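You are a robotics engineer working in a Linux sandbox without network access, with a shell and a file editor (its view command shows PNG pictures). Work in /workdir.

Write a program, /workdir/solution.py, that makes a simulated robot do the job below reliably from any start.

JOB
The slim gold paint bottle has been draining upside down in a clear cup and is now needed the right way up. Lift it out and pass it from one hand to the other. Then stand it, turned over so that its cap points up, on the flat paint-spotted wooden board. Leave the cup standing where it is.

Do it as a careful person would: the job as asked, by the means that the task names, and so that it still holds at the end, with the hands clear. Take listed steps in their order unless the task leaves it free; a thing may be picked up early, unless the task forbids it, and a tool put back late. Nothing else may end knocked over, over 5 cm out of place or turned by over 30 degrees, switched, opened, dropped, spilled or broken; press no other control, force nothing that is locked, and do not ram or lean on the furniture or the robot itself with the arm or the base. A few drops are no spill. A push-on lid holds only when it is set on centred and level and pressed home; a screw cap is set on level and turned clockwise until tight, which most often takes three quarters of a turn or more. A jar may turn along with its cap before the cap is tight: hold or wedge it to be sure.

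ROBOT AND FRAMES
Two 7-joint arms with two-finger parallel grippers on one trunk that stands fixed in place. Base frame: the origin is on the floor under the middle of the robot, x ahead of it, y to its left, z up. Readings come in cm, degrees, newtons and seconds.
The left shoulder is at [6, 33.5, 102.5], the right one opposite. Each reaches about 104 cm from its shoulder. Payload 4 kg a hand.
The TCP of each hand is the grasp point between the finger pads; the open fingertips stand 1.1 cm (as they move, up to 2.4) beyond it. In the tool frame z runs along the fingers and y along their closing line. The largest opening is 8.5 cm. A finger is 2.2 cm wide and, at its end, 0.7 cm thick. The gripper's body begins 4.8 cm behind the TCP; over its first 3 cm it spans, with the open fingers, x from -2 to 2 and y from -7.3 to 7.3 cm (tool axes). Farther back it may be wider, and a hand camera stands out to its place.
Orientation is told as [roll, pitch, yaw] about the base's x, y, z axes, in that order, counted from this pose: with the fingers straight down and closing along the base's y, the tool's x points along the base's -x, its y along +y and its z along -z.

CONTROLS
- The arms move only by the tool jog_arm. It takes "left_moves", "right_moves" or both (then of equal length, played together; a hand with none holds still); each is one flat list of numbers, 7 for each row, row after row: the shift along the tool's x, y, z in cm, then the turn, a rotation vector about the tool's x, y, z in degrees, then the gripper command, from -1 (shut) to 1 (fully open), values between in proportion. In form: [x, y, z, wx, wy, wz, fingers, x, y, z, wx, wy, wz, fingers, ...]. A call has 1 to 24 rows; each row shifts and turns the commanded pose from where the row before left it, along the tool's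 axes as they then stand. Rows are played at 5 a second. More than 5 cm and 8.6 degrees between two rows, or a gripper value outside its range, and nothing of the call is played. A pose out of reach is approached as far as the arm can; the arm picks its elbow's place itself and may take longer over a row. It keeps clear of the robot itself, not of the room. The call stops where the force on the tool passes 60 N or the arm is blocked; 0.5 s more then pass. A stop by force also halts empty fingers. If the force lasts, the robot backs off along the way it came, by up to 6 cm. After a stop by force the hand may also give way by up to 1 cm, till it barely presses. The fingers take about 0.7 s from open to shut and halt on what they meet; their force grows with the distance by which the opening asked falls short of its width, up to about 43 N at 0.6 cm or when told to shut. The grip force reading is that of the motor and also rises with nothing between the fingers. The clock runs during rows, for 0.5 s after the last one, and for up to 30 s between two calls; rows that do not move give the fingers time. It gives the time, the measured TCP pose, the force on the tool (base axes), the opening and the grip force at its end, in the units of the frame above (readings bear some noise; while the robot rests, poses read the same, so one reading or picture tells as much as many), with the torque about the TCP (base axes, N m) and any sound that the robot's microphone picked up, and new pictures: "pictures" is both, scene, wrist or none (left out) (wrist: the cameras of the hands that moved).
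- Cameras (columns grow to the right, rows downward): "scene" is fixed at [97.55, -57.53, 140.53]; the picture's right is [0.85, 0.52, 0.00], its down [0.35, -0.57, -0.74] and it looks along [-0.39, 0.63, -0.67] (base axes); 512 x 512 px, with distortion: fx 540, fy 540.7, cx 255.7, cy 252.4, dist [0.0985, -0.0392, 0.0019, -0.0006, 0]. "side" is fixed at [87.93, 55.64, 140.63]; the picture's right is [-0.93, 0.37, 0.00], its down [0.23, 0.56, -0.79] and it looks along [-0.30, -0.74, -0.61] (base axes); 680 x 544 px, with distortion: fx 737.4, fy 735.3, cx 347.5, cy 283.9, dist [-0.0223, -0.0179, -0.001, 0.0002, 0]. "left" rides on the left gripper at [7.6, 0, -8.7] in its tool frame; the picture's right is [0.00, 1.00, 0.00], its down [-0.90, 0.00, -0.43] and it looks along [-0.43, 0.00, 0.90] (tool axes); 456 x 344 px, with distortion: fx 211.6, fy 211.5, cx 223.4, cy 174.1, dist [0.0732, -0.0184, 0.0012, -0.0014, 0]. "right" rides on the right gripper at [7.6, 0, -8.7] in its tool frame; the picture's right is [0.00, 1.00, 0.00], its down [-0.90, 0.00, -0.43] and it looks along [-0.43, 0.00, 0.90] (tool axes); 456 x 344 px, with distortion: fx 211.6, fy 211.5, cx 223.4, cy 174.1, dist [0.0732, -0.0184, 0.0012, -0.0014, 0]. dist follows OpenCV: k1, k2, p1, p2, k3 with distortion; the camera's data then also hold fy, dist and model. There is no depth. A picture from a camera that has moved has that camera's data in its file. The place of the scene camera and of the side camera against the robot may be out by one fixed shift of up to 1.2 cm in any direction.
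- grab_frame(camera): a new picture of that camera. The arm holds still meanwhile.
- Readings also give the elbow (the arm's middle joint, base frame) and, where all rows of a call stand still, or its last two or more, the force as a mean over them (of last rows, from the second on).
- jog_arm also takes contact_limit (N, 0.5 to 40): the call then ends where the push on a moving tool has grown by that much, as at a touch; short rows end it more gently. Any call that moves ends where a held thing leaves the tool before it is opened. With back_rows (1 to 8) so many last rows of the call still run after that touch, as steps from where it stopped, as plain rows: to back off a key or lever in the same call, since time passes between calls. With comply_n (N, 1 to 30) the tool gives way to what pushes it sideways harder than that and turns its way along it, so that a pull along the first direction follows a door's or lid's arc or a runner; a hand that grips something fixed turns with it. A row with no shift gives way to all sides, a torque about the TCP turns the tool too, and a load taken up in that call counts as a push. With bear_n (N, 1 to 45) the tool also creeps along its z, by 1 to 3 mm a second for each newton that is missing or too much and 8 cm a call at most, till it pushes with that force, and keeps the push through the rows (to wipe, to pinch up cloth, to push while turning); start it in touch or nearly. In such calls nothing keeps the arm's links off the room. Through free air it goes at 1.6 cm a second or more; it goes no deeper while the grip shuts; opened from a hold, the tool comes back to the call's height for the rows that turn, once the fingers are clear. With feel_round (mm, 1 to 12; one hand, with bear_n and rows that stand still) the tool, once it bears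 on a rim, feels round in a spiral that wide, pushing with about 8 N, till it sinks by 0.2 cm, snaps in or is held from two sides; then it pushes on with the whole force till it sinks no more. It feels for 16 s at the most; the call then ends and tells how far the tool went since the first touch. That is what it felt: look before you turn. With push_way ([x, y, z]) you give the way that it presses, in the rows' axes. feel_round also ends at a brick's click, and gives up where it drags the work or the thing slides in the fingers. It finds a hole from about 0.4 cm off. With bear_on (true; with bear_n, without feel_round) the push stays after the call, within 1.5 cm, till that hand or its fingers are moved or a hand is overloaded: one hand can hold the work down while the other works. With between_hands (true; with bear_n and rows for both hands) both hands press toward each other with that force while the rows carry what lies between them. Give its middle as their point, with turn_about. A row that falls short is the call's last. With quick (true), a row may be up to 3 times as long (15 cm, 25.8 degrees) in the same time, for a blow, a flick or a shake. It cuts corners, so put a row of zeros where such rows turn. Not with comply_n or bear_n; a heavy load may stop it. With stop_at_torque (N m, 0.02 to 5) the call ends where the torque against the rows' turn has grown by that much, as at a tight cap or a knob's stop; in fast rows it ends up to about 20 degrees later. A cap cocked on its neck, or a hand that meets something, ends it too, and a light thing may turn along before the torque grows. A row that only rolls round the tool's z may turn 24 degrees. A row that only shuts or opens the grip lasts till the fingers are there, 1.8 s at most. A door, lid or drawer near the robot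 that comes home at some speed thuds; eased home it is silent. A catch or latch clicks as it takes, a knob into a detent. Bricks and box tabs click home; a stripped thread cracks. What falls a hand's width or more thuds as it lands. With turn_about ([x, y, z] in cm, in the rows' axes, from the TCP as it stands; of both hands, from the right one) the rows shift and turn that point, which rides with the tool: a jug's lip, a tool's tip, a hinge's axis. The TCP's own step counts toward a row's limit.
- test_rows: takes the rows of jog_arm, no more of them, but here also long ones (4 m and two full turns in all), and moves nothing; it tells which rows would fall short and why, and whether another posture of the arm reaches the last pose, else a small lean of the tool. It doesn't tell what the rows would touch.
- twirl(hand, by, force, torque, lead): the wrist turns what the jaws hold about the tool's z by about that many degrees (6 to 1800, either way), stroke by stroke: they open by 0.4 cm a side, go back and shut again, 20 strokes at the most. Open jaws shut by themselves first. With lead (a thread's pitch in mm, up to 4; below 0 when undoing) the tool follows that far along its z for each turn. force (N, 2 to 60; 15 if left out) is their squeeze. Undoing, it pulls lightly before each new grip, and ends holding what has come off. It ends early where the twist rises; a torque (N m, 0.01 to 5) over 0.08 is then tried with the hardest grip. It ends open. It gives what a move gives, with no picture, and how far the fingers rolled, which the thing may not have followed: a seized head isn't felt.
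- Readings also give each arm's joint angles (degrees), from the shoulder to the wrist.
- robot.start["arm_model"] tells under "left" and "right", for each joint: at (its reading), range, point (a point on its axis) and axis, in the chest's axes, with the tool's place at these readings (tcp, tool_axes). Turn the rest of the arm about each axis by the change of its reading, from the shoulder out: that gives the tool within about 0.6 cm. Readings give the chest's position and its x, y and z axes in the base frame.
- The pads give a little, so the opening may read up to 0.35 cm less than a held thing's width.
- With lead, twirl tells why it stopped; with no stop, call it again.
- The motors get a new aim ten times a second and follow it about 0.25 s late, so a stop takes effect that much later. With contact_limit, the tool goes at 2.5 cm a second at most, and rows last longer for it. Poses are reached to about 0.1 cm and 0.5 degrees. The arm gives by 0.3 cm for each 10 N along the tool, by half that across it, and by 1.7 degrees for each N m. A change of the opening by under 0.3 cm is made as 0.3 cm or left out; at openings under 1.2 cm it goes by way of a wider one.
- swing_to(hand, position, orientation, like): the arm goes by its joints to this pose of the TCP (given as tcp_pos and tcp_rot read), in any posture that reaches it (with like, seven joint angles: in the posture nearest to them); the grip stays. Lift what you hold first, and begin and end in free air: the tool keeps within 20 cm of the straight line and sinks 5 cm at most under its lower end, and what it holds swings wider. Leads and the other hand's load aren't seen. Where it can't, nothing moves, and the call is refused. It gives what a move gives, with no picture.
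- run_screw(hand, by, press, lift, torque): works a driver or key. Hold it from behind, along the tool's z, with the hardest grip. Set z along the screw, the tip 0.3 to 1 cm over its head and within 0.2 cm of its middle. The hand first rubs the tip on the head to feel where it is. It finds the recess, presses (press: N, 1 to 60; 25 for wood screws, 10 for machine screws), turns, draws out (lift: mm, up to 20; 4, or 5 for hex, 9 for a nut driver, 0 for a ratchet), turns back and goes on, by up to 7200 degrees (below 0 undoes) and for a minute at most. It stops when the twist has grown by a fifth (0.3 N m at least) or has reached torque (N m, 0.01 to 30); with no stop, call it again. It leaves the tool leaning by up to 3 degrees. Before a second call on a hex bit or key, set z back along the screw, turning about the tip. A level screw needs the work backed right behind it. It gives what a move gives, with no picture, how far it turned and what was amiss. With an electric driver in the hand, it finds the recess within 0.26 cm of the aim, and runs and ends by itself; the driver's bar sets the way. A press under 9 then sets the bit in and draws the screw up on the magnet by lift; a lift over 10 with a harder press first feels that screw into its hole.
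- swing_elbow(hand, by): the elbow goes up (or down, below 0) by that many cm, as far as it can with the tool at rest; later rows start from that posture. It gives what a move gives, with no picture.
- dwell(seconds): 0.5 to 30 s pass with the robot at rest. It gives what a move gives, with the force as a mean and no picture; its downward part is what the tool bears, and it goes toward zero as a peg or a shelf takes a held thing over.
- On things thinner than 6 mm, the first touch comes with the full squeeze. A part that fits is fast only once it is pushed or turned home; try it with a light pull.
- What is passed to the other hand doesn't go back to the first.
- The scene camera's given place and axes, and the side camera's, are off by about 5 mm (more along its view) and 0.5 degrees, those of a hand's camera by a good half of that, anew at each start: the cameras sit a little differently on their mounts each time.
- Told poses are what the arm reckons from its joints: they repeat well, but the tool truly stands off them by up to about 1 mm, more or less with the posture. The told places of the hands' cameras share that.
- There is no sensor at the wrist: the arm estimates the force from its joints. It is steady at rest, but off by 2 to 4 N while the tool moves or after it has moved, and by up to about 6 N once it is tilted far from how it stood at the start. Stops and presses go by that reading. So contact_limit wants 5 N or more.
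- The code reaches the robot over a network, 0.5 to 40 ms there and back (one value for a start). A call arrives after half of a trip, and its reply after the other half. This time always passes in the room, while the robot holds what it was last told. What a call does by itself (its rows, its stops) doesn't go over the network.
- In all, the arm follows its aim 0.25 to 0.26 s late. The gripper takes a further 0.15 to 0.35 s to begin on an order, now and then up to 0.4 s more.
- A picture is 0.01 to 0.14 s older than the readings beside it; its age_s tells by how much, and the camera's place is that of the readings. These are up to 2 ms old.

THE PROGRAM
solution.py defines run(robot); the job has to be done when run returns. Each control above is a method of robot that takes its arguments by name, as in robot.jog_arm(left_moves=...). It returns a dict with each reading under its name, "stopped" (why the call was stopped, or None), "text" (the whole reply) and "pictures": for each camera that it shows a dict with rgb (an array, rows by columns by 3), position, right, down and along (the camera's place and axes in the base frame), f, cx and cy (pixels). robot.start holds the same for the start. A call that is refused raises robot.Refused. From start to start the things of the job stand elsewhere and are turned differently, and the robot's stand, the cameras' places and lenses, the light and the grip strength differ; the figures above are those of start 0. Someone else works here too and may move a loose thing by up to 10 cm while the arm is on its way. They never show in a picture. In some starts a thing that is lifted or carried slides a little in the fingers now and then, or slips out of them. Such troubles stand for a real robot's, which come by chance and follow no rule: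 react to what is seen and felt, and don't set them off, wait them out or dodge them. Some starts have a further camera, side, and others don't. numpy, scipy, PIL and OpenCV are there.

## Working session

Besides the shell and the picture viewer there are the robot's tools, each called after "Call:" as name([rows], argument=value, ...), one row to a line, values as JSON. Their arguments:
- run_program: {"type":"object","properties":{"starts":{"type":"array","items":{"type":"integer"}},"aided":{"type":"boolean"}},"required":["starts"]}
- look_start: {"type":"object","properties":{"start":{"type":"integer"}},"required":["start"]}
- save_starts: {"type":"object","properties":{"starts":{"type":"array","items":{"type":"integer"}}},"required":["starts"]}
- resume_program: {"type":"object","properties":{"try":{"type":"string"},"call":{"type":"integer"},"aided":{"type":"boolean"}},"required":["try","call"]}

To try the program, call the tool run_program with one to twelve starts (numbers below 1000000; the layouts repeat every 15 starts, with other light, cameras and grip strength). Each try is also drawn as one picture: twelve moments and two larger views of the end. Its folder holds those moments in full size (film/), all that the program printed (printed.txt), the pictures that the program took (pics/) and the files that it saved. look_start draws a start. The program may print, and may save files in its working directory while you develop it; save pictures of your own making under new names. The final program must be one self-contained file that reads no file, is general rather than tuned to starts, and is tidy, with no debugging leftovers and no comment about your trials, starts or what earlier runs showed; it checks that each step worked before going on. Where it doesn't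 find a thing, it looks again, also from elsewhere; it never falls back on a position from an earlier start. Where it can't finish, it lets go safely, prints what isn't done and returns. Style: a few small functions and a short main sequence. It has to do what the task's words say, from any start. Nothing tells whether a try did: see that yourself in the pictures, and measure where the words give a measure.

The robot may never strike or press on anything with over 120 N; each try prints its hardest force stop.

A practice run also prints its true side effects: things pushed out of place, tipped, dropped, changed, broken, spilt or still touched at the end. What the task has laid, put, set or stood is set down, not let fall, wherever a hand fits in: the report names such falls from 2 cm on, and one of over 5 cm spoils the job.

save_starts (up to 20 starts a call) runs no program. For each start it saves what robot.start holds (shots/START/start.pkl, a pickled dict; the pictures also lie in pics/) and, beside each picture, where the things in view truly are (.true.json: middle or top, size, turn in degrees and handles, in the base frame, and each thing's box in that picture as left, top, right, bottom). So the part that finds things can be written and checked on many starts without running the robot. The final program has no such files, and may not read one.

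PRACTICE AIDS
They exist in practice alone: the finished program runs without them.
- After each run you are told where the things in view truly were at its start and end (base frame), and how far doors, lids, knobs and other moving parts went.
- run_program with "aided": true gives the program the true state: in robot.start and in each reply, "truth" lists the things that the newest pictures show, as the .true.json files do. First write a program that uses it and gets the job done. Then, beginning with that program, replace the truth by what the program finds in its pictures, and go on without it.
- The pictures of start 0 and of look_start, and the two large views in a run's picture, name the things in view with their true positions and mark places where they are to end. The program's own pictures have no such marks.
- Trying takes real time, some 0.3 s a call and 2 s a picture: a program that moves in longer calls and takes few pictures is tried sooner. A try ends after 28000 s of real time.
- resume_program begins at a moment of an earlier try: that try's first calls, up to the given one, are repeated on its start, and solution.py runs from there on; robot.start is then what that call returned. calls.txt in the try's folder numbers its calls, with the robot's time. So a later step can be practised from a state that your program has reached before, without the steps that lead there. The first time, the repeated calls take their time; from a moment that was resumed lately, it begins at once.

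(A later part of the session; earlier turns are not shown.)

Call:
run_program(starts=[33,35,36,41,42,43,44,45,46,50], aided=true)

```text
start 33: the program ran to its end; ended at 103 s after 69 calls; force stops 0; side effects: none; picture: runs/021_start33/film.png
truly, at the start (base frame, cm): gold paint bottle middle [74.2, 3.8, 86.4], turned -54.0 degrees; drying board middle [65.3, -18.9, 76.3], turned 167.0 degrees; clear drip cup middle [75.0, 5.0, 81.0], turned -90.0 degrees; gold paint bottle cap middle [74.9, 4.8, 78.1], turned -54.0 degrees
truly, at the end (base frame, cm): gold paint bottle middle [65.6, -19.3, 84.3], turned -49.0 degrees; drying board middle [65.3, -18.9, 76.3], turned 167.0 degrees; gold paint bottle cap middle [65.6, -19.3, 92.7], turned -49.0 degrees; clear drip cup middle [75.0, 5.0, 81.0], turned -90.0 degrees; single doorway tile middle [88.0, -27.5, 78.9], turned -90.0 degrees; grey floor tile middle [88.0, -36.0, 76.4], turned -85.0 degrees; rough plaster cast middle [91.0, 5.0, 76.6], turned -90.0 degrees; primed floor tile middle [96.5, -28.0, 76.4], turned -89.0 degrees
Done: the bottle has changed hands and stands cap up on the board.

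start 35: the program ran to its end; ended at 107 s after 69 calls; force stops 0; side effects: none; picture: runs/021_start35/film.png
truly, at the start (base frame, cm): gold paint bottle middle [84.2, 8.8, 86.4], turned -54.0 degrees; drying board middle [85.5, -15.2, 76.3], turned -96.0 degrees; clear drip cup middle [85.0, 10.0, 81.0], turned -90.0 degrees; gold paint bottle cap middle [84.9, 9.8, 78.1], turned -54.0 degrees
truly, at the end (base frame, cm): gold paint bottle middle [85.6, -15.3, 84.3], turned -50.0 degrees; drying board middle [85.5, -15.2, 76.3], turned -96.0 degrees; gold paint bottle cap middle [85.6, -15.3, 92.7], turned -50.0 degrees; clear drip cup middle [85.0, 10.0, 81.0], turned -90.0 degrees; single doorway tile middle [98.0, -22.5, 78.9], turned -90.0 degrees; grey floor tile middle [98.0, -31.0, 76.4], turned -85.0 degrees; primed floor tile middle [106.5, -23.0, 76.4], turned -89.0 degrees; bare floor tile middle [106.5, -31.0, 76.3], turned -93.0 degrees; red basecoat brush middle [106.5, -13.2, 76.4], turned 5.0 degrees; yellow stippling brush middle [105.2, -7.4, 76.4], turned -6.0 degrees; rough plaster cast middle [101.0, 10.0, 76.6], turned -90.0 degrees; blue mop brush middle [107.2, -2.8, 76.4], turned 1.0 degrees; brown paint pot lid middle [116.5, -21.2, 79.9], turned -90.0 degrees; stirring rod middle [106.5, 2.5, 76.3], turned 0.0 degrees; earth stone paint bottle cap middle [112.8, -43.6, 87.0], turned -98.0 degrees; black ink pot lid middle [116.5, -30.0, 79.9], turned -90.0 degrees
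Done: the bottle has changed hands and stands cap up on the board.

start 36: the program ran to its end; ended at 372 s after 208 calls; force stops 0; side effects: gold paint was dropped, not set down; picture: runs/021_start36/film.png
truly, at the start (base frame, cm): gold paint bottle middle [84.2, 8.9, 86.4], turned -54.0 degrees; drying board middle [75.1, -7.5, 76.3], turned 111.0 degrees
truly, at the end (base frame, cm): gold paint bottle middle [80.2, 1.5, 78.1], turned 18.0 degrees; drying board middle [75.1, -7.4, 76.3], turned 111.0 degrees; gold paint bottle cap middle [77.5, 9.5, 78.1], turned 18.0 degrees; clear drip cup middle [85.0, 10.0, 81.0], turned -90.0 degrees; single doorway tile middle [98.0, -22.5, 78.9], turned -90.0 degrees; rough plaster cast middle [101.0, 10.0, 76.6], turned -90.0 degrees; yellow stippling brush middle [105.2, -7.4, 76.4], turned -6.0 degrees; stirring rod middle [106.5, 2.5, 76.3], turned 0.0 degrees; blue mop brush middle [107.2, -2.8, 76.4], turned 1.0 degrees; red basecoat brush middle [106.5, -13.2, 76.4], turned 5.0 degrees; grey floor tile middle [98.0, -31.0, 76.4], turned -85.0 degrees; primed floor tile middle [106.5, -23.0, 76.4], turned -89.0 degrees
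Trouble: the bottle has left the right hand
Trouble: the bottle cannot be stood on the board with this grip
Trouble: the bottle cannot be stood on the board with this grip
Trouble: the bottle has left the right hand
Trouble: the bottle cannot be stood on the board with this grip
Trouble: the bottle has left the right hand
Not done: the bottle is not standing on the board.

start 41: the program ran to its end; ended at 158 s after 104 calls; force stops 0; side effects: gold paint was dropped, not set down; picture: runs/021_start41/film.png
truly, at the start (base frame, cm): gold paint bottle middle [79.2, 8.9, 86.4], turned -54.0 degrees; drying board middle [72.9, -2.7, 76.3], turned 95.0 degrees; clear drip cup middle [80.0, 10.0, 81.0], turned -90.0 degrees; gold paint bottle cap middle [79.9, 9.8, 78.1], turned -54.0 degrees
truly, at the end (base frame, cm): gold paint bottle middle [73.4, -3.3, 84.3], turned -37.0 degrees; drying board middle [72.9, -2.7, 76.3], turned 95.0 degrees; gold paint bottle cap middle [73.4, -3.3, 92.7], turned -37.0 degrees; clear drip cup middle [79.9, 9.9, 81.0], turned -90.0 degrees; single doorway tile middle [93.0, -22.5, 78.9], turned -90.0 degrees; grey floor tile middle [93.0, -31.0, 76.4], turned -85.0 degrees; yellow stippling brush middle [100.2, -7.4, 76.4], turned -6.0 degrees; rough plaster cast middle [96.0, 10.0, 76.6], turned -90.0 degrees; red basecoat brush middle [101.5, -13.2, 76.4], turned 5.0 degrees; primed floor tile middle [101.5, -23.0, 76.4], turned -89.0 degrees; stirring rod middle [101.5, 2.5, 76.3], turned 0.0 degrees; blue mop brush middle [102.2, -2.8, 76.4], turned 1.0 degrees
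Trouble: the bottle has left the right hand
Done: the bottle has changed hands and stands cap up on the board.

start 42: the program ran to its end; ended at 290 s after 166 calls; force stops 0; side effects: none; picture: runs/021_start42/film.png
truly, at the start (base frame, cm): gold paint bottle middle [84.2, 8.8, 86.4], turned -54.0 degrees; drying board middle [74.9, -23.0, 76.3], turned 78.0 degrees
truly, at the end (base frame, cm): gold paint bottle middle [78.1, 2.4, 78.1], turned 132.0 degrees; drying board middle [74.9, -23.0, 76.3], turned 78.0 degrees; gold paint bottle cap middle [84.3, 8.1, 78.1], turned 132.0 degrees; clear drip cup middle [83.7, 12.9, 81.0], turned -102.0 degrees; rough plaster cast middle [101.0, 10.0, 76.6], turned -90.0 degrees; grey floor tile middle [98.0, -31.0, 76.4], turned -85.0 degrees; single doorway tile middle [98.0, -22.5, 78.9], turned -90.0 degrees; stirring rod middle [106.5, 2.5, 76.3], turned 0.0 degrees; yellow stippling brush middle [105.2, -7.4, 76.4], turned -6.0 degrees; blue mop brush middle [107.2, -2.8, 76.4], turned 1.0 degrees; red basecoat brush middle [106.5, -13.2, 76.4], turned 5.0 degrees
truly, parts that move: turntable power key slides from 0 (shut) to 2 (open) mm: -0 at the start, -0 to -0 on the way, -0 at the end
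Trouble: the bottle has left the left hand
Trouble: it found no way there; nothing moved
Trouble: the bottle has moved
Trouble: it found no way there; nothing moved
Trouble: it found no way there; nothing moved
Trouble: it found no way there; nothing moved
Not done: the bottle is not standing on the board, nor has it changed hands.

start 43: the program ran to its end; ended at 237 s after 135 calls; force stops 0; side effects: dry brush was pushed out of place; picture: runs/021_start43/film.png
truly, at the start (base frame, cm): gold paint bottle middle [79.2, 3.9, 86.4], turned -54.0 degrees; drying board middle [71.5, -33.3, 76.3], turned 10.0 degrees; clear drip cup middle [80.0, 5.0, 81.0], turned -90.0 degrees; gold paint bottle cap middle [79.9, 4.8, 78.1], turned -54.0 degrees
truly, at the end (base frame, cm): gold paint bottle middle [71.3, -33.5, 84.3], turned 105.0 degrees; drying board middle [71.5, -33.3, 76.3], turned 10.0 degrees; gold paint bottle cap middle [71.3, -33.5, 92.7], turned 105.0 degrees; single doorway tile middle [93.0, -27.5, 78.9], turned -90.0 degrees; grey floor tile middle [93.0, -36.0, 76.4], turned -85.0 degrees; clear drip cup middle [80.0, 5.0, 81.0], turned -90.0 degrees; primed floor tile middle [101.5, -28.0, 76.4], turned -89.0 degrees; bare floor tile middle [101.5, -36.0, 76.3], turned -93.0 degrees
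Trouble: the bottle has left the left hand
Trouble: it found no way there; nothing moved
Done: the bottle has changed hands and stands cap up on the board.

start 44: the program ran to its end; ended at 214 s after 130 calls; force stops 0; side effects: gold paint was dropped, not set down; picture: runs/021_start44/film.png
truly, at the start (base frame, cm): gold paint bottle middle [79.2, 8.8, 86.4], turned -54.0 degrees; drying board middle [78.3, -14.5, 76.3], turned 129.0 degrees
truly, at the end (base frame, cm): gold paint bottle middle [78.1, -14.1, 84.3], turned 118.0 degrees; drying board middle [78.3, -14.5, 76.3], turned 129.0 degrees; gold paint bottle cap middle [78.1, -14.1, 92.7], turned 118.0 degrees; clear drip cup middle [80.0, 10.0, 81.0], turned -90.0 degrees; single doorway tile middle [93.0, -22.5, 78.9], turned -90.0 degrees; grey floor tile middle [93.0, -31.0, 76.4], turned -85.0 degrees; primed floor tile middle [101.5, -23.0, 76.4], turned -89.0 degrees; bare floor tile middle [101.5, -31.0, 76.3], turned -93.0 degrees; red basecoat brush middle [101.5, -13.2, 76.4], turned 5.0 degrees; yellow stippling brush middle [100.2, -7.4, 76.4], turned -6.0 degrees; rough plaster cast middle [96.0, 10.0, 76.6], turned -90.0 degrees; blue mop brush middle [102.2, -2.8, 76.4], turned 1.0 degrees
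Trouble: the bottle has left the right hand
Trouble: the bottle has left the right hand
Done: the bottle has changed hands and stands cap up on the board.

start 45: the program ran to its end; ended at 110 s after 70 calls; force stops 0; side effects: none; picture: runs/021_start45/film.png
truly, at the start (base frame, cm): gold paint bottle middle [84.2, 13.8, 86.4], turned -54.0 degrees; drying board middle [82.5, -16.5, 76.3], turned -4.0 degrees
truly, at the end (base frame, cm): gold paint bottle middle [82.3, -16.2, 84.3], turned -49.0 degrees; drying board middle [82.5, -16.5, 76.3], turned -4.0 degrees; gold paint bottle cap middle [82.3, -16.2, 92.7], turned -49.0 degrees; clear drip cup middle [85.0, 15.0, 81.0], turned -90.0 degrees; grey floor tile middle [98.0, -26.0, 76.4], turned -85.0 degrees; single doorway tile middle [98.0, -17.5, 78.9], turned -90.0 degrees; bare floor tile middle [106.5, -26.0, 76.3], turned -93.0 degrees; primed floor tile middle [106.5, -18.0, 76.4], turned -89.0 degrees; red basecoat brush middle [106.5, -8.2, 76.4], turned 5.0 degrees; rough plaster cast middle [101.0, 15.0, 76.6], turned -90.0 degrees; yellow stippling brush middle [105.2, -2.4, 76.4], turned -6.0 degrees; earth stone paint bottle cap middle [112.8, -38.6, 87.0], turned -98.0 degrees
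Done: the bottle has changed hands and stands cap up on the board.

start 46: the program ran to its end; ended at 114 s after 72 calls; force stops 0; side effects: none; picture: runs/021_start46/film.png
truly, at the start (base frame, cm): gold paint bottle middle [79.2, 13.8, 86.4], turned -54.0 degrees; drying board middle [74.3, -15.1, 76.3], turned -106.0 degrees; clear drip cup middle [80.0, 15.0, 81.0], turned -90.0 degrees; gold paint bottle cap middle [79.9, 14.8, 78.1], turned -54.0 degrees
truly, at the end (base frame, cm): gold paint bottle middle [73.8, -14.6, 84.3], turned -49.0 degrees; drying board middle [74.3, -15.1, 76.3], turned -106.0 degrees; gold paint bottle cap middle [73.8, -14.6, 92.7], turned -49.0 degrees; clear drip cup middle [79.9, 15.0, 81.0], turned -90.0 degrees; grey floor tile middle [93.0, -26.0, 76.4], turned -85.0 degrees; single doorway tile middle [93.0, -17.5, 78.9], turned -90.0 degrees; primed floor tile middle [101.5, -18.0, 76.4], turned -89.0 degrees; bare floor tile middle [101.5, -26.0, 76.3], turned -93.0 degrees
Done: the bottle has changed hands and stands cap up on the board.

start 50: the program ran to its end; ended at 112 s after 70 calls; force stops 0; side effects: none; picture: runs/021_start50/film.png
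truly, at the start (base frame, cm): gold paint bottle middle [84.2, 8.9, 86.4], turned -54.0 degrees; drying board middle [85.5, -15.2, 76.3], turned -96.0 degrees; clear drip cup middle [85.0, 10.0, 81.0], turned -90.0 degrees; gold paint bottle cap middle [84.9, 9.8, 78.1], turned -54.0 degrees
truly, at the end (base frame, cm): gold paint bottle middle [85.2, -15.3, 84.3], turned 159.0 degrees; drying board middle [85.5, -15.2, 76.3], turned -96.0 degrees; gold paint bottle cap middle [85.2, -15.3, 92.7], turned 159.0 degrees; clear drip cup middle [85.0, 10.0, 81.0], turned -90.0 degrees; single doorway tile middle [98.0, -22.5, 78.9], turned -90.0 degrees; rough plaster cast middle [101.0, 10.0, 76.6], turned -90.0 degrees; yellow stippling brush middle [105.2, -7.4, 76.4], turned -6.0 degrees; grey floor tile middle [98.0, -31.0, 76.4], turned -85.0 degrees; red basecoat brush middle [106.5, -13.2, 76.4], turned 5.0 degrees; stirring rod middle [106.5, 2.5, 76.3], turned 0.0 degrees; blue mop brush middle [107.2, -2.8, 76.4], turned 1.0 degrees; primed floor tile middle [106.5, -23.0, 76.4], turned -89.0 degrees; bare floor tile middle [106.5, -31.0, 76.3], turned -93.0 degrees; sanding block middle [112.5, 10.5, 77.5], turned -81.0 degrees
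Done: the bottle has changed hands and stands cap up on the board.
```

```bash
cd /workdir && cat main.py
```

```text
"""Lift the gold paint bottle out of its cup, pass it from one hand to the other and stand it cap up on the board.

Lengths are in cm and angles in degrees. A bottle pose is six numbers: the point MIDDLE cm from its foot, then the
direction from foot to cap. A board pose is x, y and yaw. A hand's axes are the columns of a 3 x 3 matrix.
"""
import contextlib
import itertools

import cv2
import numpy as np
from scipy.ndimage import map_coordinates
from scipy.optimize import least_squares
from scipy.spatial.transform import Rotation

UP, LEFT = np.array([0.0, 0.0, 1.0]), np.array([0.0, 1.0, 0.0])
FINGERS_DOWN = np.diag([-1.0, 1.0, -1.0])
SIDE = {"left": 1, "right": -1}
OTHER = {"left": "right", "right": "left"}
OPEN, SHUT = 0.8, -1.0
HAND_BALLS = np.array([                   # the room that an open hand takes: x, y, z in its own axes, and radius
    (0, 4, 0, 1.2), (0, -4, 0, 1.2), (0, 5.5, -6, 2), (0, -5.5, -6, 2), (-4.3, 0, -10.3, 3),
    (7.6, 0, -8.7, 2.2), (7, 0, -19, 2.5), (0, 0, -12, 4.5), (0, 0, -22, 5), (0, 0, -31, 6)])

TABLE = 76.0
CUP_RADIUS, CUP_RIM = 4.5, TABLE + 10.5
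BOARD_SIZE, BOARD_TOP = (14.0, 11.0), TABLE + 0.6
RADIUS, LENGTH, MIDDLE = 2.2, 18.1, 7.0
BAND = (10.6, 12.0)                       # the purple band's edges, from the foot
OUTLINE = np.array(                       # the gold body: distance from the foot, radius, slope of the normal
    [(0.05, 2.15, slope) for slope in (-70, -50, -35, -20)]
    + [(s, RADIUS, 0) for s in (*np.linspace(0.8, 9.8, 11), 12.5, 13.1)]
    + [(13.75, 2.05, 25), (14.2, 1.7, 50)])
ATTEMPTS = 6


class Trouble(Exception):
    """A step has not worked."""


def require(condition, problem):
    if not condition:
        raise Trouble(problem)


# Geometry

def unit(v):
    return v / np.linalg.norm(v, axis=-1, keepdims=True)


def heading(degrees):
    angle = np.radians(degrees)
    return np.stack([np.cos(angle), np.sin(angle), 0 * angle], axis=-1)


def inward(hand, degrees):
    """The level direction that is this far from straight ahead, toward the other hand's side."""
    return heading(-SIDE[hand] * degrees)


def turned(rotation_vector):
    return cv2.Rodrigues(np.asarray(rotation_vector, float))[0]


def at_height(point, height):
    return np.array([point[0], point[1], height])


def along(bottle, distance):
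    """The point on the bottle's axis at this distance from its foot."""
    return bottle[:3] + (distance - MIDDLE) * bottle[3:]


def lowest(bottle):
    """The height of the bottle's lowest point."""
    return min(along(bottle, 0)[2], along(bottle, LENGTH)[2]) - RADIUS * np.linalg.norm(bottle[3:5])


def hand_axes(camera_side, approach, lean):
    """A hand that points along `approach`, square to the line `camera_side`, and then leans in from that side."""
    approach = unit(approach - (approach @ camera_side) * camera_side)
    closing = np.cross(approach, camera_side)
    return turned(-np.radians(lean) * closing) @ np.c_[camera_side, closing, approach]


def grip_pose(bottle, distance, camera_end, approach, lean, shallow=0.0):
    """The hand's pose round the bottle, its camera toward the cap (1) or the foot (-1)."""
    axes = hand_axes(camera_end * bottle[3:], approach, lean)
    return along(bottle, distance) - shallow * axes[:, 2], axes


def lean_of(held):
    """How far the hand leans in from its camera's end of the bottle that it holds."""
    return np.degrees(np.arctan(-held[5] / held[3]))


def holding_pose(held, middle, axis, approach):
    """The hand's pose that brings the bottle in it to this place and direction."""
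    axes = hand_axes(np.sign(held[3]) * axis, approach, lean_of(held))
    return middle - axes @ held[:3], axes


# Seeing: outlines are matched to the steps in how yellow a picture is

def make_view(picture):
    log = np.log(cv2.GaussianBlur(picture["rgb"].astype(np.float32), (0, 0), 0.8) + 12)
    return dict(picture, yellow=(log[..., 0] + log[..., 1]) / 2 - log[..., 2])


def project(view, points):
    ray = points - view["position"]
    depth = np.maximum(ray @ view["along"], 1e-3)
    x, y = ray @ view["right"] / depth, ray @ view["down"] / depth
    k1, k2, p1, p2, k3 = view.get("dist", np.zeros(5))
    r = np.minimum(x * x + y * y, 2.5)
    gain = 1 + r * (k1 + r * (k2 + r * k3))
    column = view["f"] * (x * gain + 2 * p1 * x * y + p2 * (r + 2 * x * x)) + view["cx"]
    row = view.get("fy", view["f"]) * (y * gain + p1 * (r + 2 * y * y) + 2 * p2 * x * y) + view["cy"]
    return row, column


def bottle_edges(poses, eye):
    """For each pose, points where the gold ends as seen from `eye`, and the way out of the gold there."""
    axis = unit(poses[:, None, 3:])
    foot = poses[:, None, :3] - MIDDLE * axis
    height = np.sum((eye - foot) * axis, axis=-1, keepdims=True)
    offset = eye - foot - height * axis
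    distance, front = np.linalg.norm(offset, axis=-1, keepdims=True), unit(offset)
    side = np.cross(axis, front)
    s, radius, slope = OUTLINE[:, :1], OUTLINE[:, 1:2], np.radians(OUTLINE[:, 2:])
    cos = np.clip((radius - np.tan(slope) * (height - s)) / distance, -1, 1)
    around = np.linspace(-0.8, 0.8, 4)[:, None]
    points, outward = [], []
    for sign, band_edge in zip((1, -1), BAND):
        radial = cos * front + sign * np.sqrt(1 - cos ** 2) * side
        points += [foot + s * axis + radius * radial,
                   foot + band_edge * axis + RADIUS * (np.cos(around) * front + np.sin(around) * side)]
        outward += [np.cos(slope) * radial + np.sin(slope) * axis, 0.7 * sign * axis + 0 * around]
    return np.concatenate(points, axis=1), np.concatenate(outward, axis=1)


def board_edges(poses, eye):
    """For each pose, points on the board's rim and the way out there; they are the same for any eye."""
    run, end = np.linspace(-0.85, 0.85, 8), np.ones(8)
    u, v = np.r_[run, run, end, -end][:, None], np.r_[end, -end, run, run][:, None]
    long, short = heading(poses[:, 2:]), heading(poses[:, 2:] + 90)
    middle = np.c_[poses[:, :2], np.full(len(poses), BOARD_TOP)][:, None]
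    rim = middle + (u * long * BOARD_SIZE[0] + v * short * BOARD_SIZE[1]) / 2
    return rim, np.trunc(u) * long + np.trunc(v) * short


def match(view, edges, poses, gap):
    """How much more yellow the picture is `gap` cm inside each pose's outline than outside, from -1 to 1."""
    points, outward = edges(poses, view["position"])
    pixel = np.linalg.norm(points - view["position"], axis=-1, keepdims=True) / view["f"]
    step = np.maximum(gap, 1.2 * pixel) * outward
    inner, outer = (map_coordinates(view["yellow"], project(view, p), order=1, cval=np.nan)
                    for p in (points - step, points + step))
    return np.nan_to_num(np.tanh((inner - outer) / 0.7)).mean(axis=1)


def best_of(views, edges, poses, gap, count=1):
    scores = sum(match(view, edges, poses, gap) for view in views)
    return poses[np.argsort(-scores)[:count]]


def fit(views, edges, guesses, spread, gap, least):
    """Improve the guesses along the rows of `spread`; gives the best pose, or None if its match is under `least`."""
    random, results = np.random.default_rng(0), []
    for mean in guesses:
        covariance = spread.T @ spread
        for width in np.geomspace(1.0, gap / 2, 18):
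            best = best_of(views, edges, random.multivariate_normal(mean, covariance, 500), width, 50)
            covariance = 0.7 * (best - mean).T @ (best - mean) / len(best) + 0.3 * covariance
            mean = best.mean(axis=0)
        results.append(mean)
    pose = best_of(views, edges, np.array(results), gap)
    return pose[0] if np.mean([match(view, edges, pose, gap) for view in views]) > least else None


def fit_bottle(views, guesses, spread, least):
    pose = fit(views, bottle_edges, guesses, spread, 0.4, least)
    return None if pose is None else np.r_[pose[:3], unit(pose[3:])]


def table_spots():
    return np.array(list(itertools.product(np.arange(57, 102, 1.5), np.arange(-55, 50, 1.5))))


def guess_bottle(views, height, axes):
    """The best place on the table for a bottle with its middle at this height and one of these axes."""
    spots = table_spots()
    groups = (np.c_[spots, np.tile([TABLE + height, *axis], (len(spots), 1))] for axis in axes)
    best = np.concatenate([best_of(views, bottle_edges, poses, 1.1) for poses in groups])
    return best_of(views, bottle_edges, best, 1.1)[0]


def guess_board(views):
    """The best place on the table for the board, and the same turned crosswise, since it is nearly square."""
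    poses = np.array([(*spot, yaw) for spot in table_spots() for yaw in range(0, 180, 15)])
    return best_of(views, board_edges, poses, 1.3) + [[0, 0, 0], [0, 0, 90]]


# The robot

class Rig:
    """The robot with its last readings, and what is known of the job so far."""

    def __init__(self, robot):
        self.robot, self.now = robot, robot.start
        self.fingers = {"left": OPEN, "right": OPEN}
        self.fixed_cameras = [name for name in ("scene", "side") if name in robot.start["pictures"]]
        self.models = {hand: {key: np.array(value) for key, value in model.items()}
                       for hand, model in robot.start["arm_model"].items()}
        self.cup = None                   # where the cup stands
        self.last_seen = None             # where the bottle was seen last
        self.hand = None                  # the hand that has taken it last
        self.held = None                  # the bottle's pose in that hand's axes
        self.passed = False

    def pose(self, hand):
        turn = Rotation.from_euler("xyz", self.now[hand + "_tcp_rot"], degrees=True).as_matrix()
        return np.array(self.now[hand + "_tcp_pos"]), turn @ FINGERS_DOWN

    def holds(self, hand, least=2 * RADIUS - 0.6):
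        return self.fingers[hand] == SHUT and least < self.now[hand + "_gripper_width"] < 2 * RADIUS + 0.6

    def look(self, *cameras):
        return [make_view(self.robot.grab_frame(camera=name)["pictures"][name]) for name in cameras]

    def pose_at(self, hand, angles):
        """Where the hand would stand at these joint angles."""
        model = self.models[hand]
        position, turn = np.array(self.now["chest position"]), np.array(self.now["chest axes"]).T
        for point, axis, change in zip(model["point"], model["axis"], np.radians(angles - model["at"])):
            joint = turned(axis * change)
            position, turn = position + turn @ (point - joint @ point), turn @ joint
        return position + turn @ model["tcp"], turn @ model["tool_axes"].T

    def posture(self, hand, position, axes):
        """Joint angles for this pose with the elbow up and room to the joints' limits, or None."""
        def misfit(angles):
            reached, turn = self.pose_at(hand, angles)
            return np.r_[reached - position, 20 * (turn - axes).ravel(), 0.004 * (angles[2] + 45)]

        limits = [-110, 0, -90, 15, -20, -108, -168], [90, 110, 45, 140, 135, 108, 168]
        best = min((least_squares(misfit, [0, 50, -45, 90, 30, bend, roll], bounds=limits, max_nfev=40)
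                    for bend in (-45, 45) for roll in (-120, 0, 120)), key=lambda result: result.cost)
        return best.x if np.linalg.norm(best.fun[:-1]) < 0.2 else None

    def can_stand(self, hand, position, axes):
        """Whether the hand reaches this pose and is clear of the table and the cup there."""
        centres, radii = position + HAND_BALLS[:, :3] @ axes.T, HAND_BALLS[:, 3]
        by_cup = np.linalg.norm((centres - self.cup)[:, :2], axis=1) < radii + CUP_RADIUS
        clear = np.all(centres[:, 2] - radii > np.where(by_cup, CUP_RIM, TABLE + 0.5))
        return clear and self.posture(hand, position, axes) is not None

    def swing(self, hand, position, axes):
        """A long move through free air, by the joints, in short legs that stay above the straight line."""
        start, goal = np.array(self.now[hand + "_joint angles"]), self.posture(hand, position, axes)
        require(goal is not None, f"the {hand} hand cannot reach {position.round()}")
        legs = np.linspace(start, goal, int(np.abs(goal - start).max() / 80) + 2)[1:]
        floors = np.linspace(self.pose(hand)[0][2], position[2], len(legs) + 1)[1:-1] + 3
        poses = [self.pose_at(hand, angles) for angles in legs[:-1]]
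        poses = [(at_height(point, max(point[2], floor)), turn) for (point, turn), floor in zip(poses, floors)]
        for angles, (point, turn) in zip(legs, [*poses, (position, axes)]):
            orientation = Rotation.from_matrix(turn @ FINGERS_DOWN).as_euler("xyz", degrees=True)
            self.now = self.robot.swing_to(hand=hand, position=point.tolist(), orientation=orientation.tolist(),
                                           like=angles.tolist())
            require(not self.now["stopped"], self.now["stopped"])

    def jog(self, hand, position, axes=None, step=2.0, **options):
        """A straight move; gives the reason if it was stopped on the way."""
        start, start_axes = self.pose(hand)
        turn = np.zeros(3) if axes is None else Rotation.from_matrix(start_axes.T @ axes).as_rotvec()
        count = int(max(np.linalg.norm(position - start) / step, np.degrees(np.linalg.norm(turn)) / 6)) + 1
        rows = np.array([[*(position - start) @ start_axes @ turned(turn * k / count) / count,
                          *np.degrees(turn) / count, self.fingers[hand]] for k in range(count)])
        for first in range(0, count, 24):
            self.now = self.robot.jog_arm(**{hand + "_moves": rows[first:first + 24].ravel().tolist()}, **options)
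            if self.now["stopped"]:
                break
        return self.now["stopped"]

    def move(self, hand, position, axes=None, **options):
        """A straight move that has to arrive."""
        stopped = self.jog(hand, position, axes, **options)
        require(np.linalg.norm(self.pose(hand)[0] - position) < 1, stopped or f"the {hand} hand fell short")

    def lower(self, hand, height):
        """Go straight down, to this height at most; tells whether something was touched."""
        return bool(self.jog(hand, at_height(self.pose(hand)[0], height), step=0.4, contact_limit=6))

    def grip(self, hand, order):
        self.fingers[hand] = order
        self.now = self.robot.jog_arm(**{hand + "_moves": [0, 0, 0, 0, 0, 0, order] * 3})

    def back_off(self, hand, distance):
        position, axes = self.pose(hand)
        self.jog(hand, position - distance * axes[:, 2], step=3.0)

    def watch(self, hand, spot):
        """Bring the hand's camera to look at this spot of the table, more from the side the nearer the spot is."""
        way = inward(hand, np.degrees(np.arccos(np.clip((spot[0] - 55) / 26, 0.2, 0.64))))
        self.swing(hand, at_height(spot - 26 * way, TABLE + 23), hand_axes(UP, way, 15))

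    def passing_place(self):
        """A spot over the table beside the cup, toward the robot's middle."""
        return self.cup - [3, np.copysign(19, self.cup[1]), 0]


# Finding things

def see_bottle(rig):
    """The bottle on the table, be it upside down in its cup, standing or lying, or None."""
    views = rig.look("left", "right", *rig.fixed_cameras)
    guesses = [guess_bottle(views, LENGTH - MIDDLE, [-UP]), guess_bottle(views, MIDDLE, [UP]),
               guess_bottle(views, RADIUS, heading(np.arange(0, 360, 15)))]
    bottle = fit_bottle(views[:2], guesses * 2, np.diag([1, 1, 1, 0.1, 0.1, 0.1]), least=0.3)
    if bottle is None or abs(lowest(bottle) - TABLE) > 2 or 0.3 < abs(bottle[5]) < 0.9:
        return None
    rig.last_seen = bottle[:3]
    if bottle[5] < -0.9:
        rig.cup = at_height(along(bottle, LENGTH), TABLE)
    return bottle


def see_board(rig, hand):
    """The middle of the board's top, or None."""
    views = rig.look(hand, *rig.fixed_cameras)
    board = fit(views[:1], board_edges, guess_board(views), np.diag([1, 1, 8]), gap=1.2, least=0.24)
    return None if board is None else at_height(board, BOARD_TOP)


def find_bottle(rig):
    """Look with both hands where the bottle was seen last, and then at other places along the table."""
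    if rig.last_seen is None:
        glimpse = guess_bottle(rig.look(*rig.fixed_cameras, *SIDE), LENGTH - MIDDLE, [-UP])
        rig.cup = rig.last_seen = at_height(glimpse, TABLE)
    for spot in (rig.last_seen, *(np.array([78.0, y, TABLE]) for y in (0, 18, 35, -18, -35))):
        for hand in sorted(SIDE, key=lambda name: SIDE[name] * (rig.pose(name)[0][1] - spot[1])):
            rig.watch(hand, spot)
        bottle = see_bottle(rig)
        if bottle is not None:
            return bottle
    raise Trouble("the bottle is nowhere to be seen")


def find_board(rig, hand):
    """Look for the board with the free hand: first from far out on its own side, then from nearer."""
    for outward in (19, 0):
        rig.watch(hand, rig.passing_place() + outward * SIDE[hand] * LEFT)
        board = see_board(rig, hand)
        if board is not None:
            return board
    raise Trouble("the board is nowhere to be seen")


def note_hold(rig, hand, bottle):
    require(rig.holds(hand), f"the bottle is not in the {hand} hand")
    position, axes = rig.pose(hand)
    rig.hand, rig.last_seen = hand, bottle[:3]
    rig.held = np.r_[(bottle[:3] - position) @ axes, bottle[3:] @ axes]


def see_held(rig):
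    """Measure with the free hand's camera where the held bottle is; it can slide and swivel between the pads."""
    require(rig.holds(rig.hand), f"the bottle has left the {rig.hand} hand")
    position, axes = rig.pose(rig.hand)
    views, poses = rig.look(OTHER[rig.hand]), []
    for swivel, slide in itertools.product(np.radians(np.arange(-45, 46, 5)), range(-9, 10)):
        middle, axis = rig.held.reshape(2, 3) * [1, 0, 1] @ (axes @ turned([0, swivel, 0])).T
        poses.append(np.r_[position + middle + slide * axis, axis])
    guesses = best_of(views, bottle_edges, np.array(poses), gap=1.1, count=4)
    spread = np.array([[*axes[:, 0], 0, 0, 0], [*axes[:, 2], 0, 0, 0],
                       [0, 0, 0, *0.15 * np.cross(axes[:, 1], guesses[0][3:])]])
    bottle = fit_bottle(views, guesses, spread, least=0.22)
    require(bottle is not None, f"the bottle is not to be seen in the {rig.hand} hand")
    note_hold(rig, rig.hand, bottle)
    return bottle


# The steps of the job

def grip_choices(rig, bottle):
    """Hands and grips for the bottle as it rests, best first. The first hand leaves room above it for the second."""
    hands = [rig.hand] if rig.passed else sorted(SIDE, key=lambda hand: -SIDE[hand] * bottle[1])
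    if abs(bottle[5]) > 0.7:
        distance = 3.8 if bottle[5] < 0 else 9.0 if rig.passed else 6.3
        return [(hand, (distance, np.sign(bottle[5]), inward(hand, angle), 14))
                for hand in hands for angle in (40, 15, 65)]
    distance, camera_end = (10.5, 1) if rig.passed else (3.5, -1)
    ways = [turned(np.radians(roll) * bottle[3:]) @ -UP for roll in (0, 9, -9, 18, -18)]
    return [(hand, (distance, camera_end, way, lean, 1.0))
            for lean in (15, 30, 3, 42, -20, -35) for hand in hands for way in ways]


def entry_pose(position, axes):
    """Where a hand starts its straight way in to this grip."""
    start = position - 12 * axes[:, 2]
    return at_height(start, max(start[2], TABLE + 16)), axes


def pick_up(rig, bottle):
    for hand, grip in grip_choices(rig, bottle):
        pose = grip_pose(bottle, *grip)
        if rig.can_stand(hand, *pose) and rig.can_stand(hand, *entry_pose(*pose)):
            break
    else:
        raise Trouble("no hand can get at the bottle")
    rig.swing(hand, *entry_pose(*pose))
    for standoff in (5, 0):
        before, bottle = bottle, see_bottle(rig)
        require(bottle is not None and np.linalg.norm(bottle[:3] - before[:3]) < 3, "the bottle has moved")
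        position, axes = grip_pose(bottle, *grip)
        rig.move(hand, position - standoff * axes[:, 2], axes, contact_limit=12)
    rig.grip(hand, SHUT)
    note_hold(rig, hand, bottle)
    for _ in range(3):
        rig.jog(hand, rig.pose(hand)[0] + (CUP_RIM + 3 - lowest(bottle)) * UP)
        bottle = see_held(rig)
        if lowest(bottle) > CUP_RIM + 1.5:
            return
    raise Trouble("the bottle does not rise above the cup's rim")


def pass_over(rig):
    """Turn the bottle cap up beside the cup, where the other hand takes it above the first."""
    giver, taker, place = rig.hand, OTHER[rig.hand], rig.passing_place()
    rig.watch(taker, place)
    rig.swing(giver, place + 25 * UP, hand_axes(np.sign(rig.held[3]) * UP, inward(giver, 50), 5))
    rig.move(giver, place + 16 * UP)
    for standoff in (10, 0):
        bottle = see_held(rig)
        giver_at = MIDDLE - rig.held[:3] @ rig.held[3:]
        require(giver_at < 7 and lean_of(rig.held) > -12, "the grip leaves no room for the other hand")
        position, axes = grip_pose(bottle, np.clip(giver_at + 6, 9, 12.3), 1, inward(taker, 50), 18)
        rig.move(taker, position - standoff * axes[:, 2], axes, contact_limit=12)
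    rig.grip(taker, SHUT)
    note_hold(rig, taker, bottle)
    rig.grip(giver, OPEN)
    rig.passed = rig.holds(taker)
    rig.back_off(giver, 18)
    require(rig.holds(taker), "the bottle has slipped while being passed")


def standing_pose(rig, board, gap):
    """The holding hand's pose with the bottle upright, its foot this far over the board's middle."""
    for angle in (35, 60, 10):
        position, axes = holding_pose(rig.held, board + MIDDLE * UP, UP, inward(rig.hand, angle))
        if rig.can_stand(rig.hand, position, axes):
            return position + gap * UP, axes
    raise Trouble("the bottle cannot be stood on the board with this grip")


def stand_on_board(rig):
    hand, watcher = rig.hand, OTHER[rig.hand]
    board = find_board(rig, watcher)
    rig.swing(hand, *standing_pose(rig, board, 12))
    rig.watch(watcher, board)
    touching = False
    for slack in np.linspace(0.7, 2.0, 8):
        bottle, board = see_held(rig), see_board(rig, watcher)
        require(board is not None, "the board is no longer to be seen")
        foot, tilt = along(bottle, 0) - board, np.degrees(np.arccos(bottle[5]))
        if touching and foot[2] < 0.9 and np.linalg.norm(foot) < 2.5 and tilt < 6:
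            rig.grip(hand, OPEN)
            rig.back_off(hand, 14)
            return
        in_line = np.linalg.norm(foot - 2 * UP) < slack and tilt < 2.5
        touching = in_line and rig.lower(hand, rig.pose(hand)[0][2] - foot[2] - 2)
        if not touching:
            rig.move(hand, *standing_pose(rig, board, 2))
    raise Trouble("the bottle does not come to stand on the board")


def check_result(rig):
    bottle, board = see_bottle(rig), see_board(rig, OTHER[rig.hand])
    require(bottle is not None and bottle[5] > 0.98, "the bottle is not standing upright")
    require(board is not None and np.linalg.norm(along(bottle, 0) - board) < 3, "the bottle is not on the board")


def hold_crosswise(rig):
    """If the arm allows, bring the held bottle level over the table beside the cup, where it is easy to take again."""
    hand, spot = rig.hand, rig.cup + [-7, 19 * SIDE[rig.hand], RADIUS]
    for outward, angle in itertools.product((0.1, 0.35), (90, -90, 60, -60, 120, -120)):
        position, axes = holding_pose(rig.held, spot, heading(angle), np.array([outward, 0, -1]))
        if rig.can_stand(hand, position + UP, axes) and rig.can_stand(hand, position + 14 * UP, axes):
            rig.jog(hand, at_height(rig.pose(hand)[0], max(rig.pose(hand)[0][2], TABLE + 22)))
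            rig.swing(hand, position + 14 * UP, axes)
            rig.last_seen = spot
            return


def let_go(rig):
    """Empty both hands, setting down what they hold, and draw them back."""
    for hand in sorted(SIDE, key=rig.holds):
        if rig.holds(hand):
            with contextlib.suppress(Trouble, rig.robot.Refused):
                hold_crosswise(rig)
        if rig.holds(hand, least=1.0):
            rig.lower(hand, TABLE + 2)
        rig.grip(hand, OPEN)
        if rig.pose(hand)[0][2] < TABLE + 22.5:
            rig.back_off(hand, 12)
            rig.jog(hand, at_height(rig.pose(hand)[0], TABLE + 23), step=3.0)


def run(robot):
    rig = Rig(robot)
    for _ in range(ATTEMPTS):
        try:
            pick_up(rig, find_bottle(rig))
            if not rig.passed:
                pass_over(rig)
            stand_on_board(rig)
            check_result(rig)
            print("Done: the bottle has changed hands and stands cap up on the board.")
            return
        except (Trouble, robot.Refused) as trouble:
            print("Trouble:", trouble)
            let_go(rig)
    print("Not done: the bottle is not standing on the board" + ("." if rig.passed else ", nor has it changed hands."))
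```

```bash
cd /workdir && cat dev/o.sh dev/hooks.py dev/faults.py dev/plan.json; ls runs | tail -20
```

```text
#!/bin/bash
# compact log
grep -v "truth" $1/out.txt | sed -e 's/ F \[[^]]*\]//' -e 's/_edges//' -e 's/ el [0-9]*//' | cut -c1-${2:-150}


# ---- development logging ----
_OUT = open('out.txt', 'w')
def _P(*a): print(*a, file=_OUT, flush=True)
np.set_printoptions(precision=2, suppress=True, linewidth=200)
_fit = fit
def fit(views, edges, guesses, spread, gap, least):
    r = _fit(views, edges, guesses, spread, gap, -9)
    sc = np.array([match(v, edges, r[None], gap)[0] for v in views]); _P('   fit', edges.__name__, r, sc)
    return r if sc.mean() > least else None
class _Spy:
    def __init__(s, r): s._r = r; s.start = r.start; s.Refused = r.Refused; s.n = 0
    def __getattr__(s, name):
        f = getattr(s._r, name)
        def g(**kw):
            s.n += 1
            try: n = f(**kw)
            except Exception as e: _P(s.n, name, 'REFUSED', e); raise
            if name == 'grab_frame':
                t = [(x['name'][-5:], x['centre'], x['tilt']) for x in n.get('truth', []) if x['name'].startswith(('gold', 'drying', 'clear drip'))]
                if t and kw['camera'] in ('left','right'): _P('   truth', kw['camera'], t)
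                return n
            h = kw.get('hand') or ('left' if 'left_moves' in kw else 'right')
            if h + '_tcp_pos' in n:
                _P(s.n, name[:5], h[0], 't', n['time'], n[h + '_tcp_pos'], 'F', n[h + '_force'], 'w', n[h + '_gripper_width'], n[h + '_gripper_force'],
                   [round(v) for v in n[h + '_joint angles']], 'el', round(n[h + '_elbow'][2]), ('STOP ' + n['stopped'][:130]) if n['stopped'] else '',
                   [l for l in n['text'].split('\n') if 'sound' in l or 'hear' in l] or '')
            return n
        return g
_run = run
def run(robot): _run(_Spy(robot))


# ---- development fault injection ----
import os, json
_plan = json.load(open('/workdir/dev/plan.json')).get(os.getcwd().split('start')[-1], [])
_P('PLAN', _plan)
_count = {'left': -1, 'right': -1}
_get = _Spy.__getattr__
def _drop(s, h, p):
    _P('### DROP', h)
    if p[0] == 'toss': s._r.jog_arm(**{h + '_moves': [0, 0, 0, p[3], p[4], p[5], -1] * 6}); s.n += 1
    s._r.jog_arm(**{h + '_moves': [0, 0, 0, 0, 0, 0, 0.6] * 4}); s.n += 2
    return s._r.jog_arm(**{h + '_moves': [0, 0, 0, 0, 0, 0, -1] * 4})
def _faulty(s, name):
    g = _get(s, name)
    if name not in ('jog_arm', 'swing_to'): return g
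    def f(**kw):
        h = kw.get('hand') or ('left' if 'left_moves' in kw else 'right')
        due = [p for p in _plan if p[0] in ('drop', 'toss') and p[1] == h and p[2] == _count[h] + 1]
        if due and len(due[0]) == 4 and name == 'jog_arm': kw[h + '_moves'] = kw[h + '_moves'][:7 * due[0][3]]
        n = g(**kw)
        if 3.8 < n[h + '_gripper_width'] < 5:
            _count[h] += 1
            if due: _plan.remove(due[0]); n = _drop(s, h, due[0])
        return n
    return f
_Spy.__getattr__ = _faulty
_choices, _grip_pose, _note = grip_choices, grip_pose, note_hold
def grip_choices(rig, bottle):
    out = _choices(rig, bottle)
    for p in _plan:
        if p[0] == 'right_first': _plan.remove(p); out = [c for c in out if c[0] == 'right']
    return out
def note_hold(rig, hand, bottle):
    for p in _plan:
        if p[0] == 'slide' and p[1] == hand and rig.holds(hand):
            _plan.remove(p); _P('### SLIDE', p)
            pos, ax = rig.pose(hand); rig.grip(hand, OPEN)
            R = turned(np.radians(p[3]) * ax[:, 1])
            rig.jog(hand, pos + p[2] * bottle[3:], R @ ax); rig.grip(hand, SHUT)
            _note(rig, hand, bottle); rig.held = np.r_[(bottle[:3] - pos) @ ax, bottle[3:] @ ax]
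            return
    _note(rig, hand, bottle)
_see_held = see_held
_held_n = [0]
def see_held(rig):
    _held_n[0] += 1
    if ['blind', _held_n[0]] in _plan: _P('### BLIND'); raise Trouble('injected')
    return _see_held(rig)
{"35": [["toss","left",6,0,0,8]],
 "36": [["toss","right",2,0,-6,0]],
 "33": [],
 "45": [],
 "50": [["right_first"]],
 "41": [["toss","right",1,0,0,8]],
 "42": [["drop","left",2]],
 "43": [["drop","left",3]],
 "44": [["toss","right",1,0,6,0]],
 "46": [["slide","left",2.0,-15]]}
020_start30
020_start31
020_start32
020_start33
020_start34
020_start35
020_start36
020_start37
020_start38
020_start39
021_start33
021_start35
021_start36
021_start41
021_start42
021_start43
021_start44
021_start45
021_start46
021_start50
```

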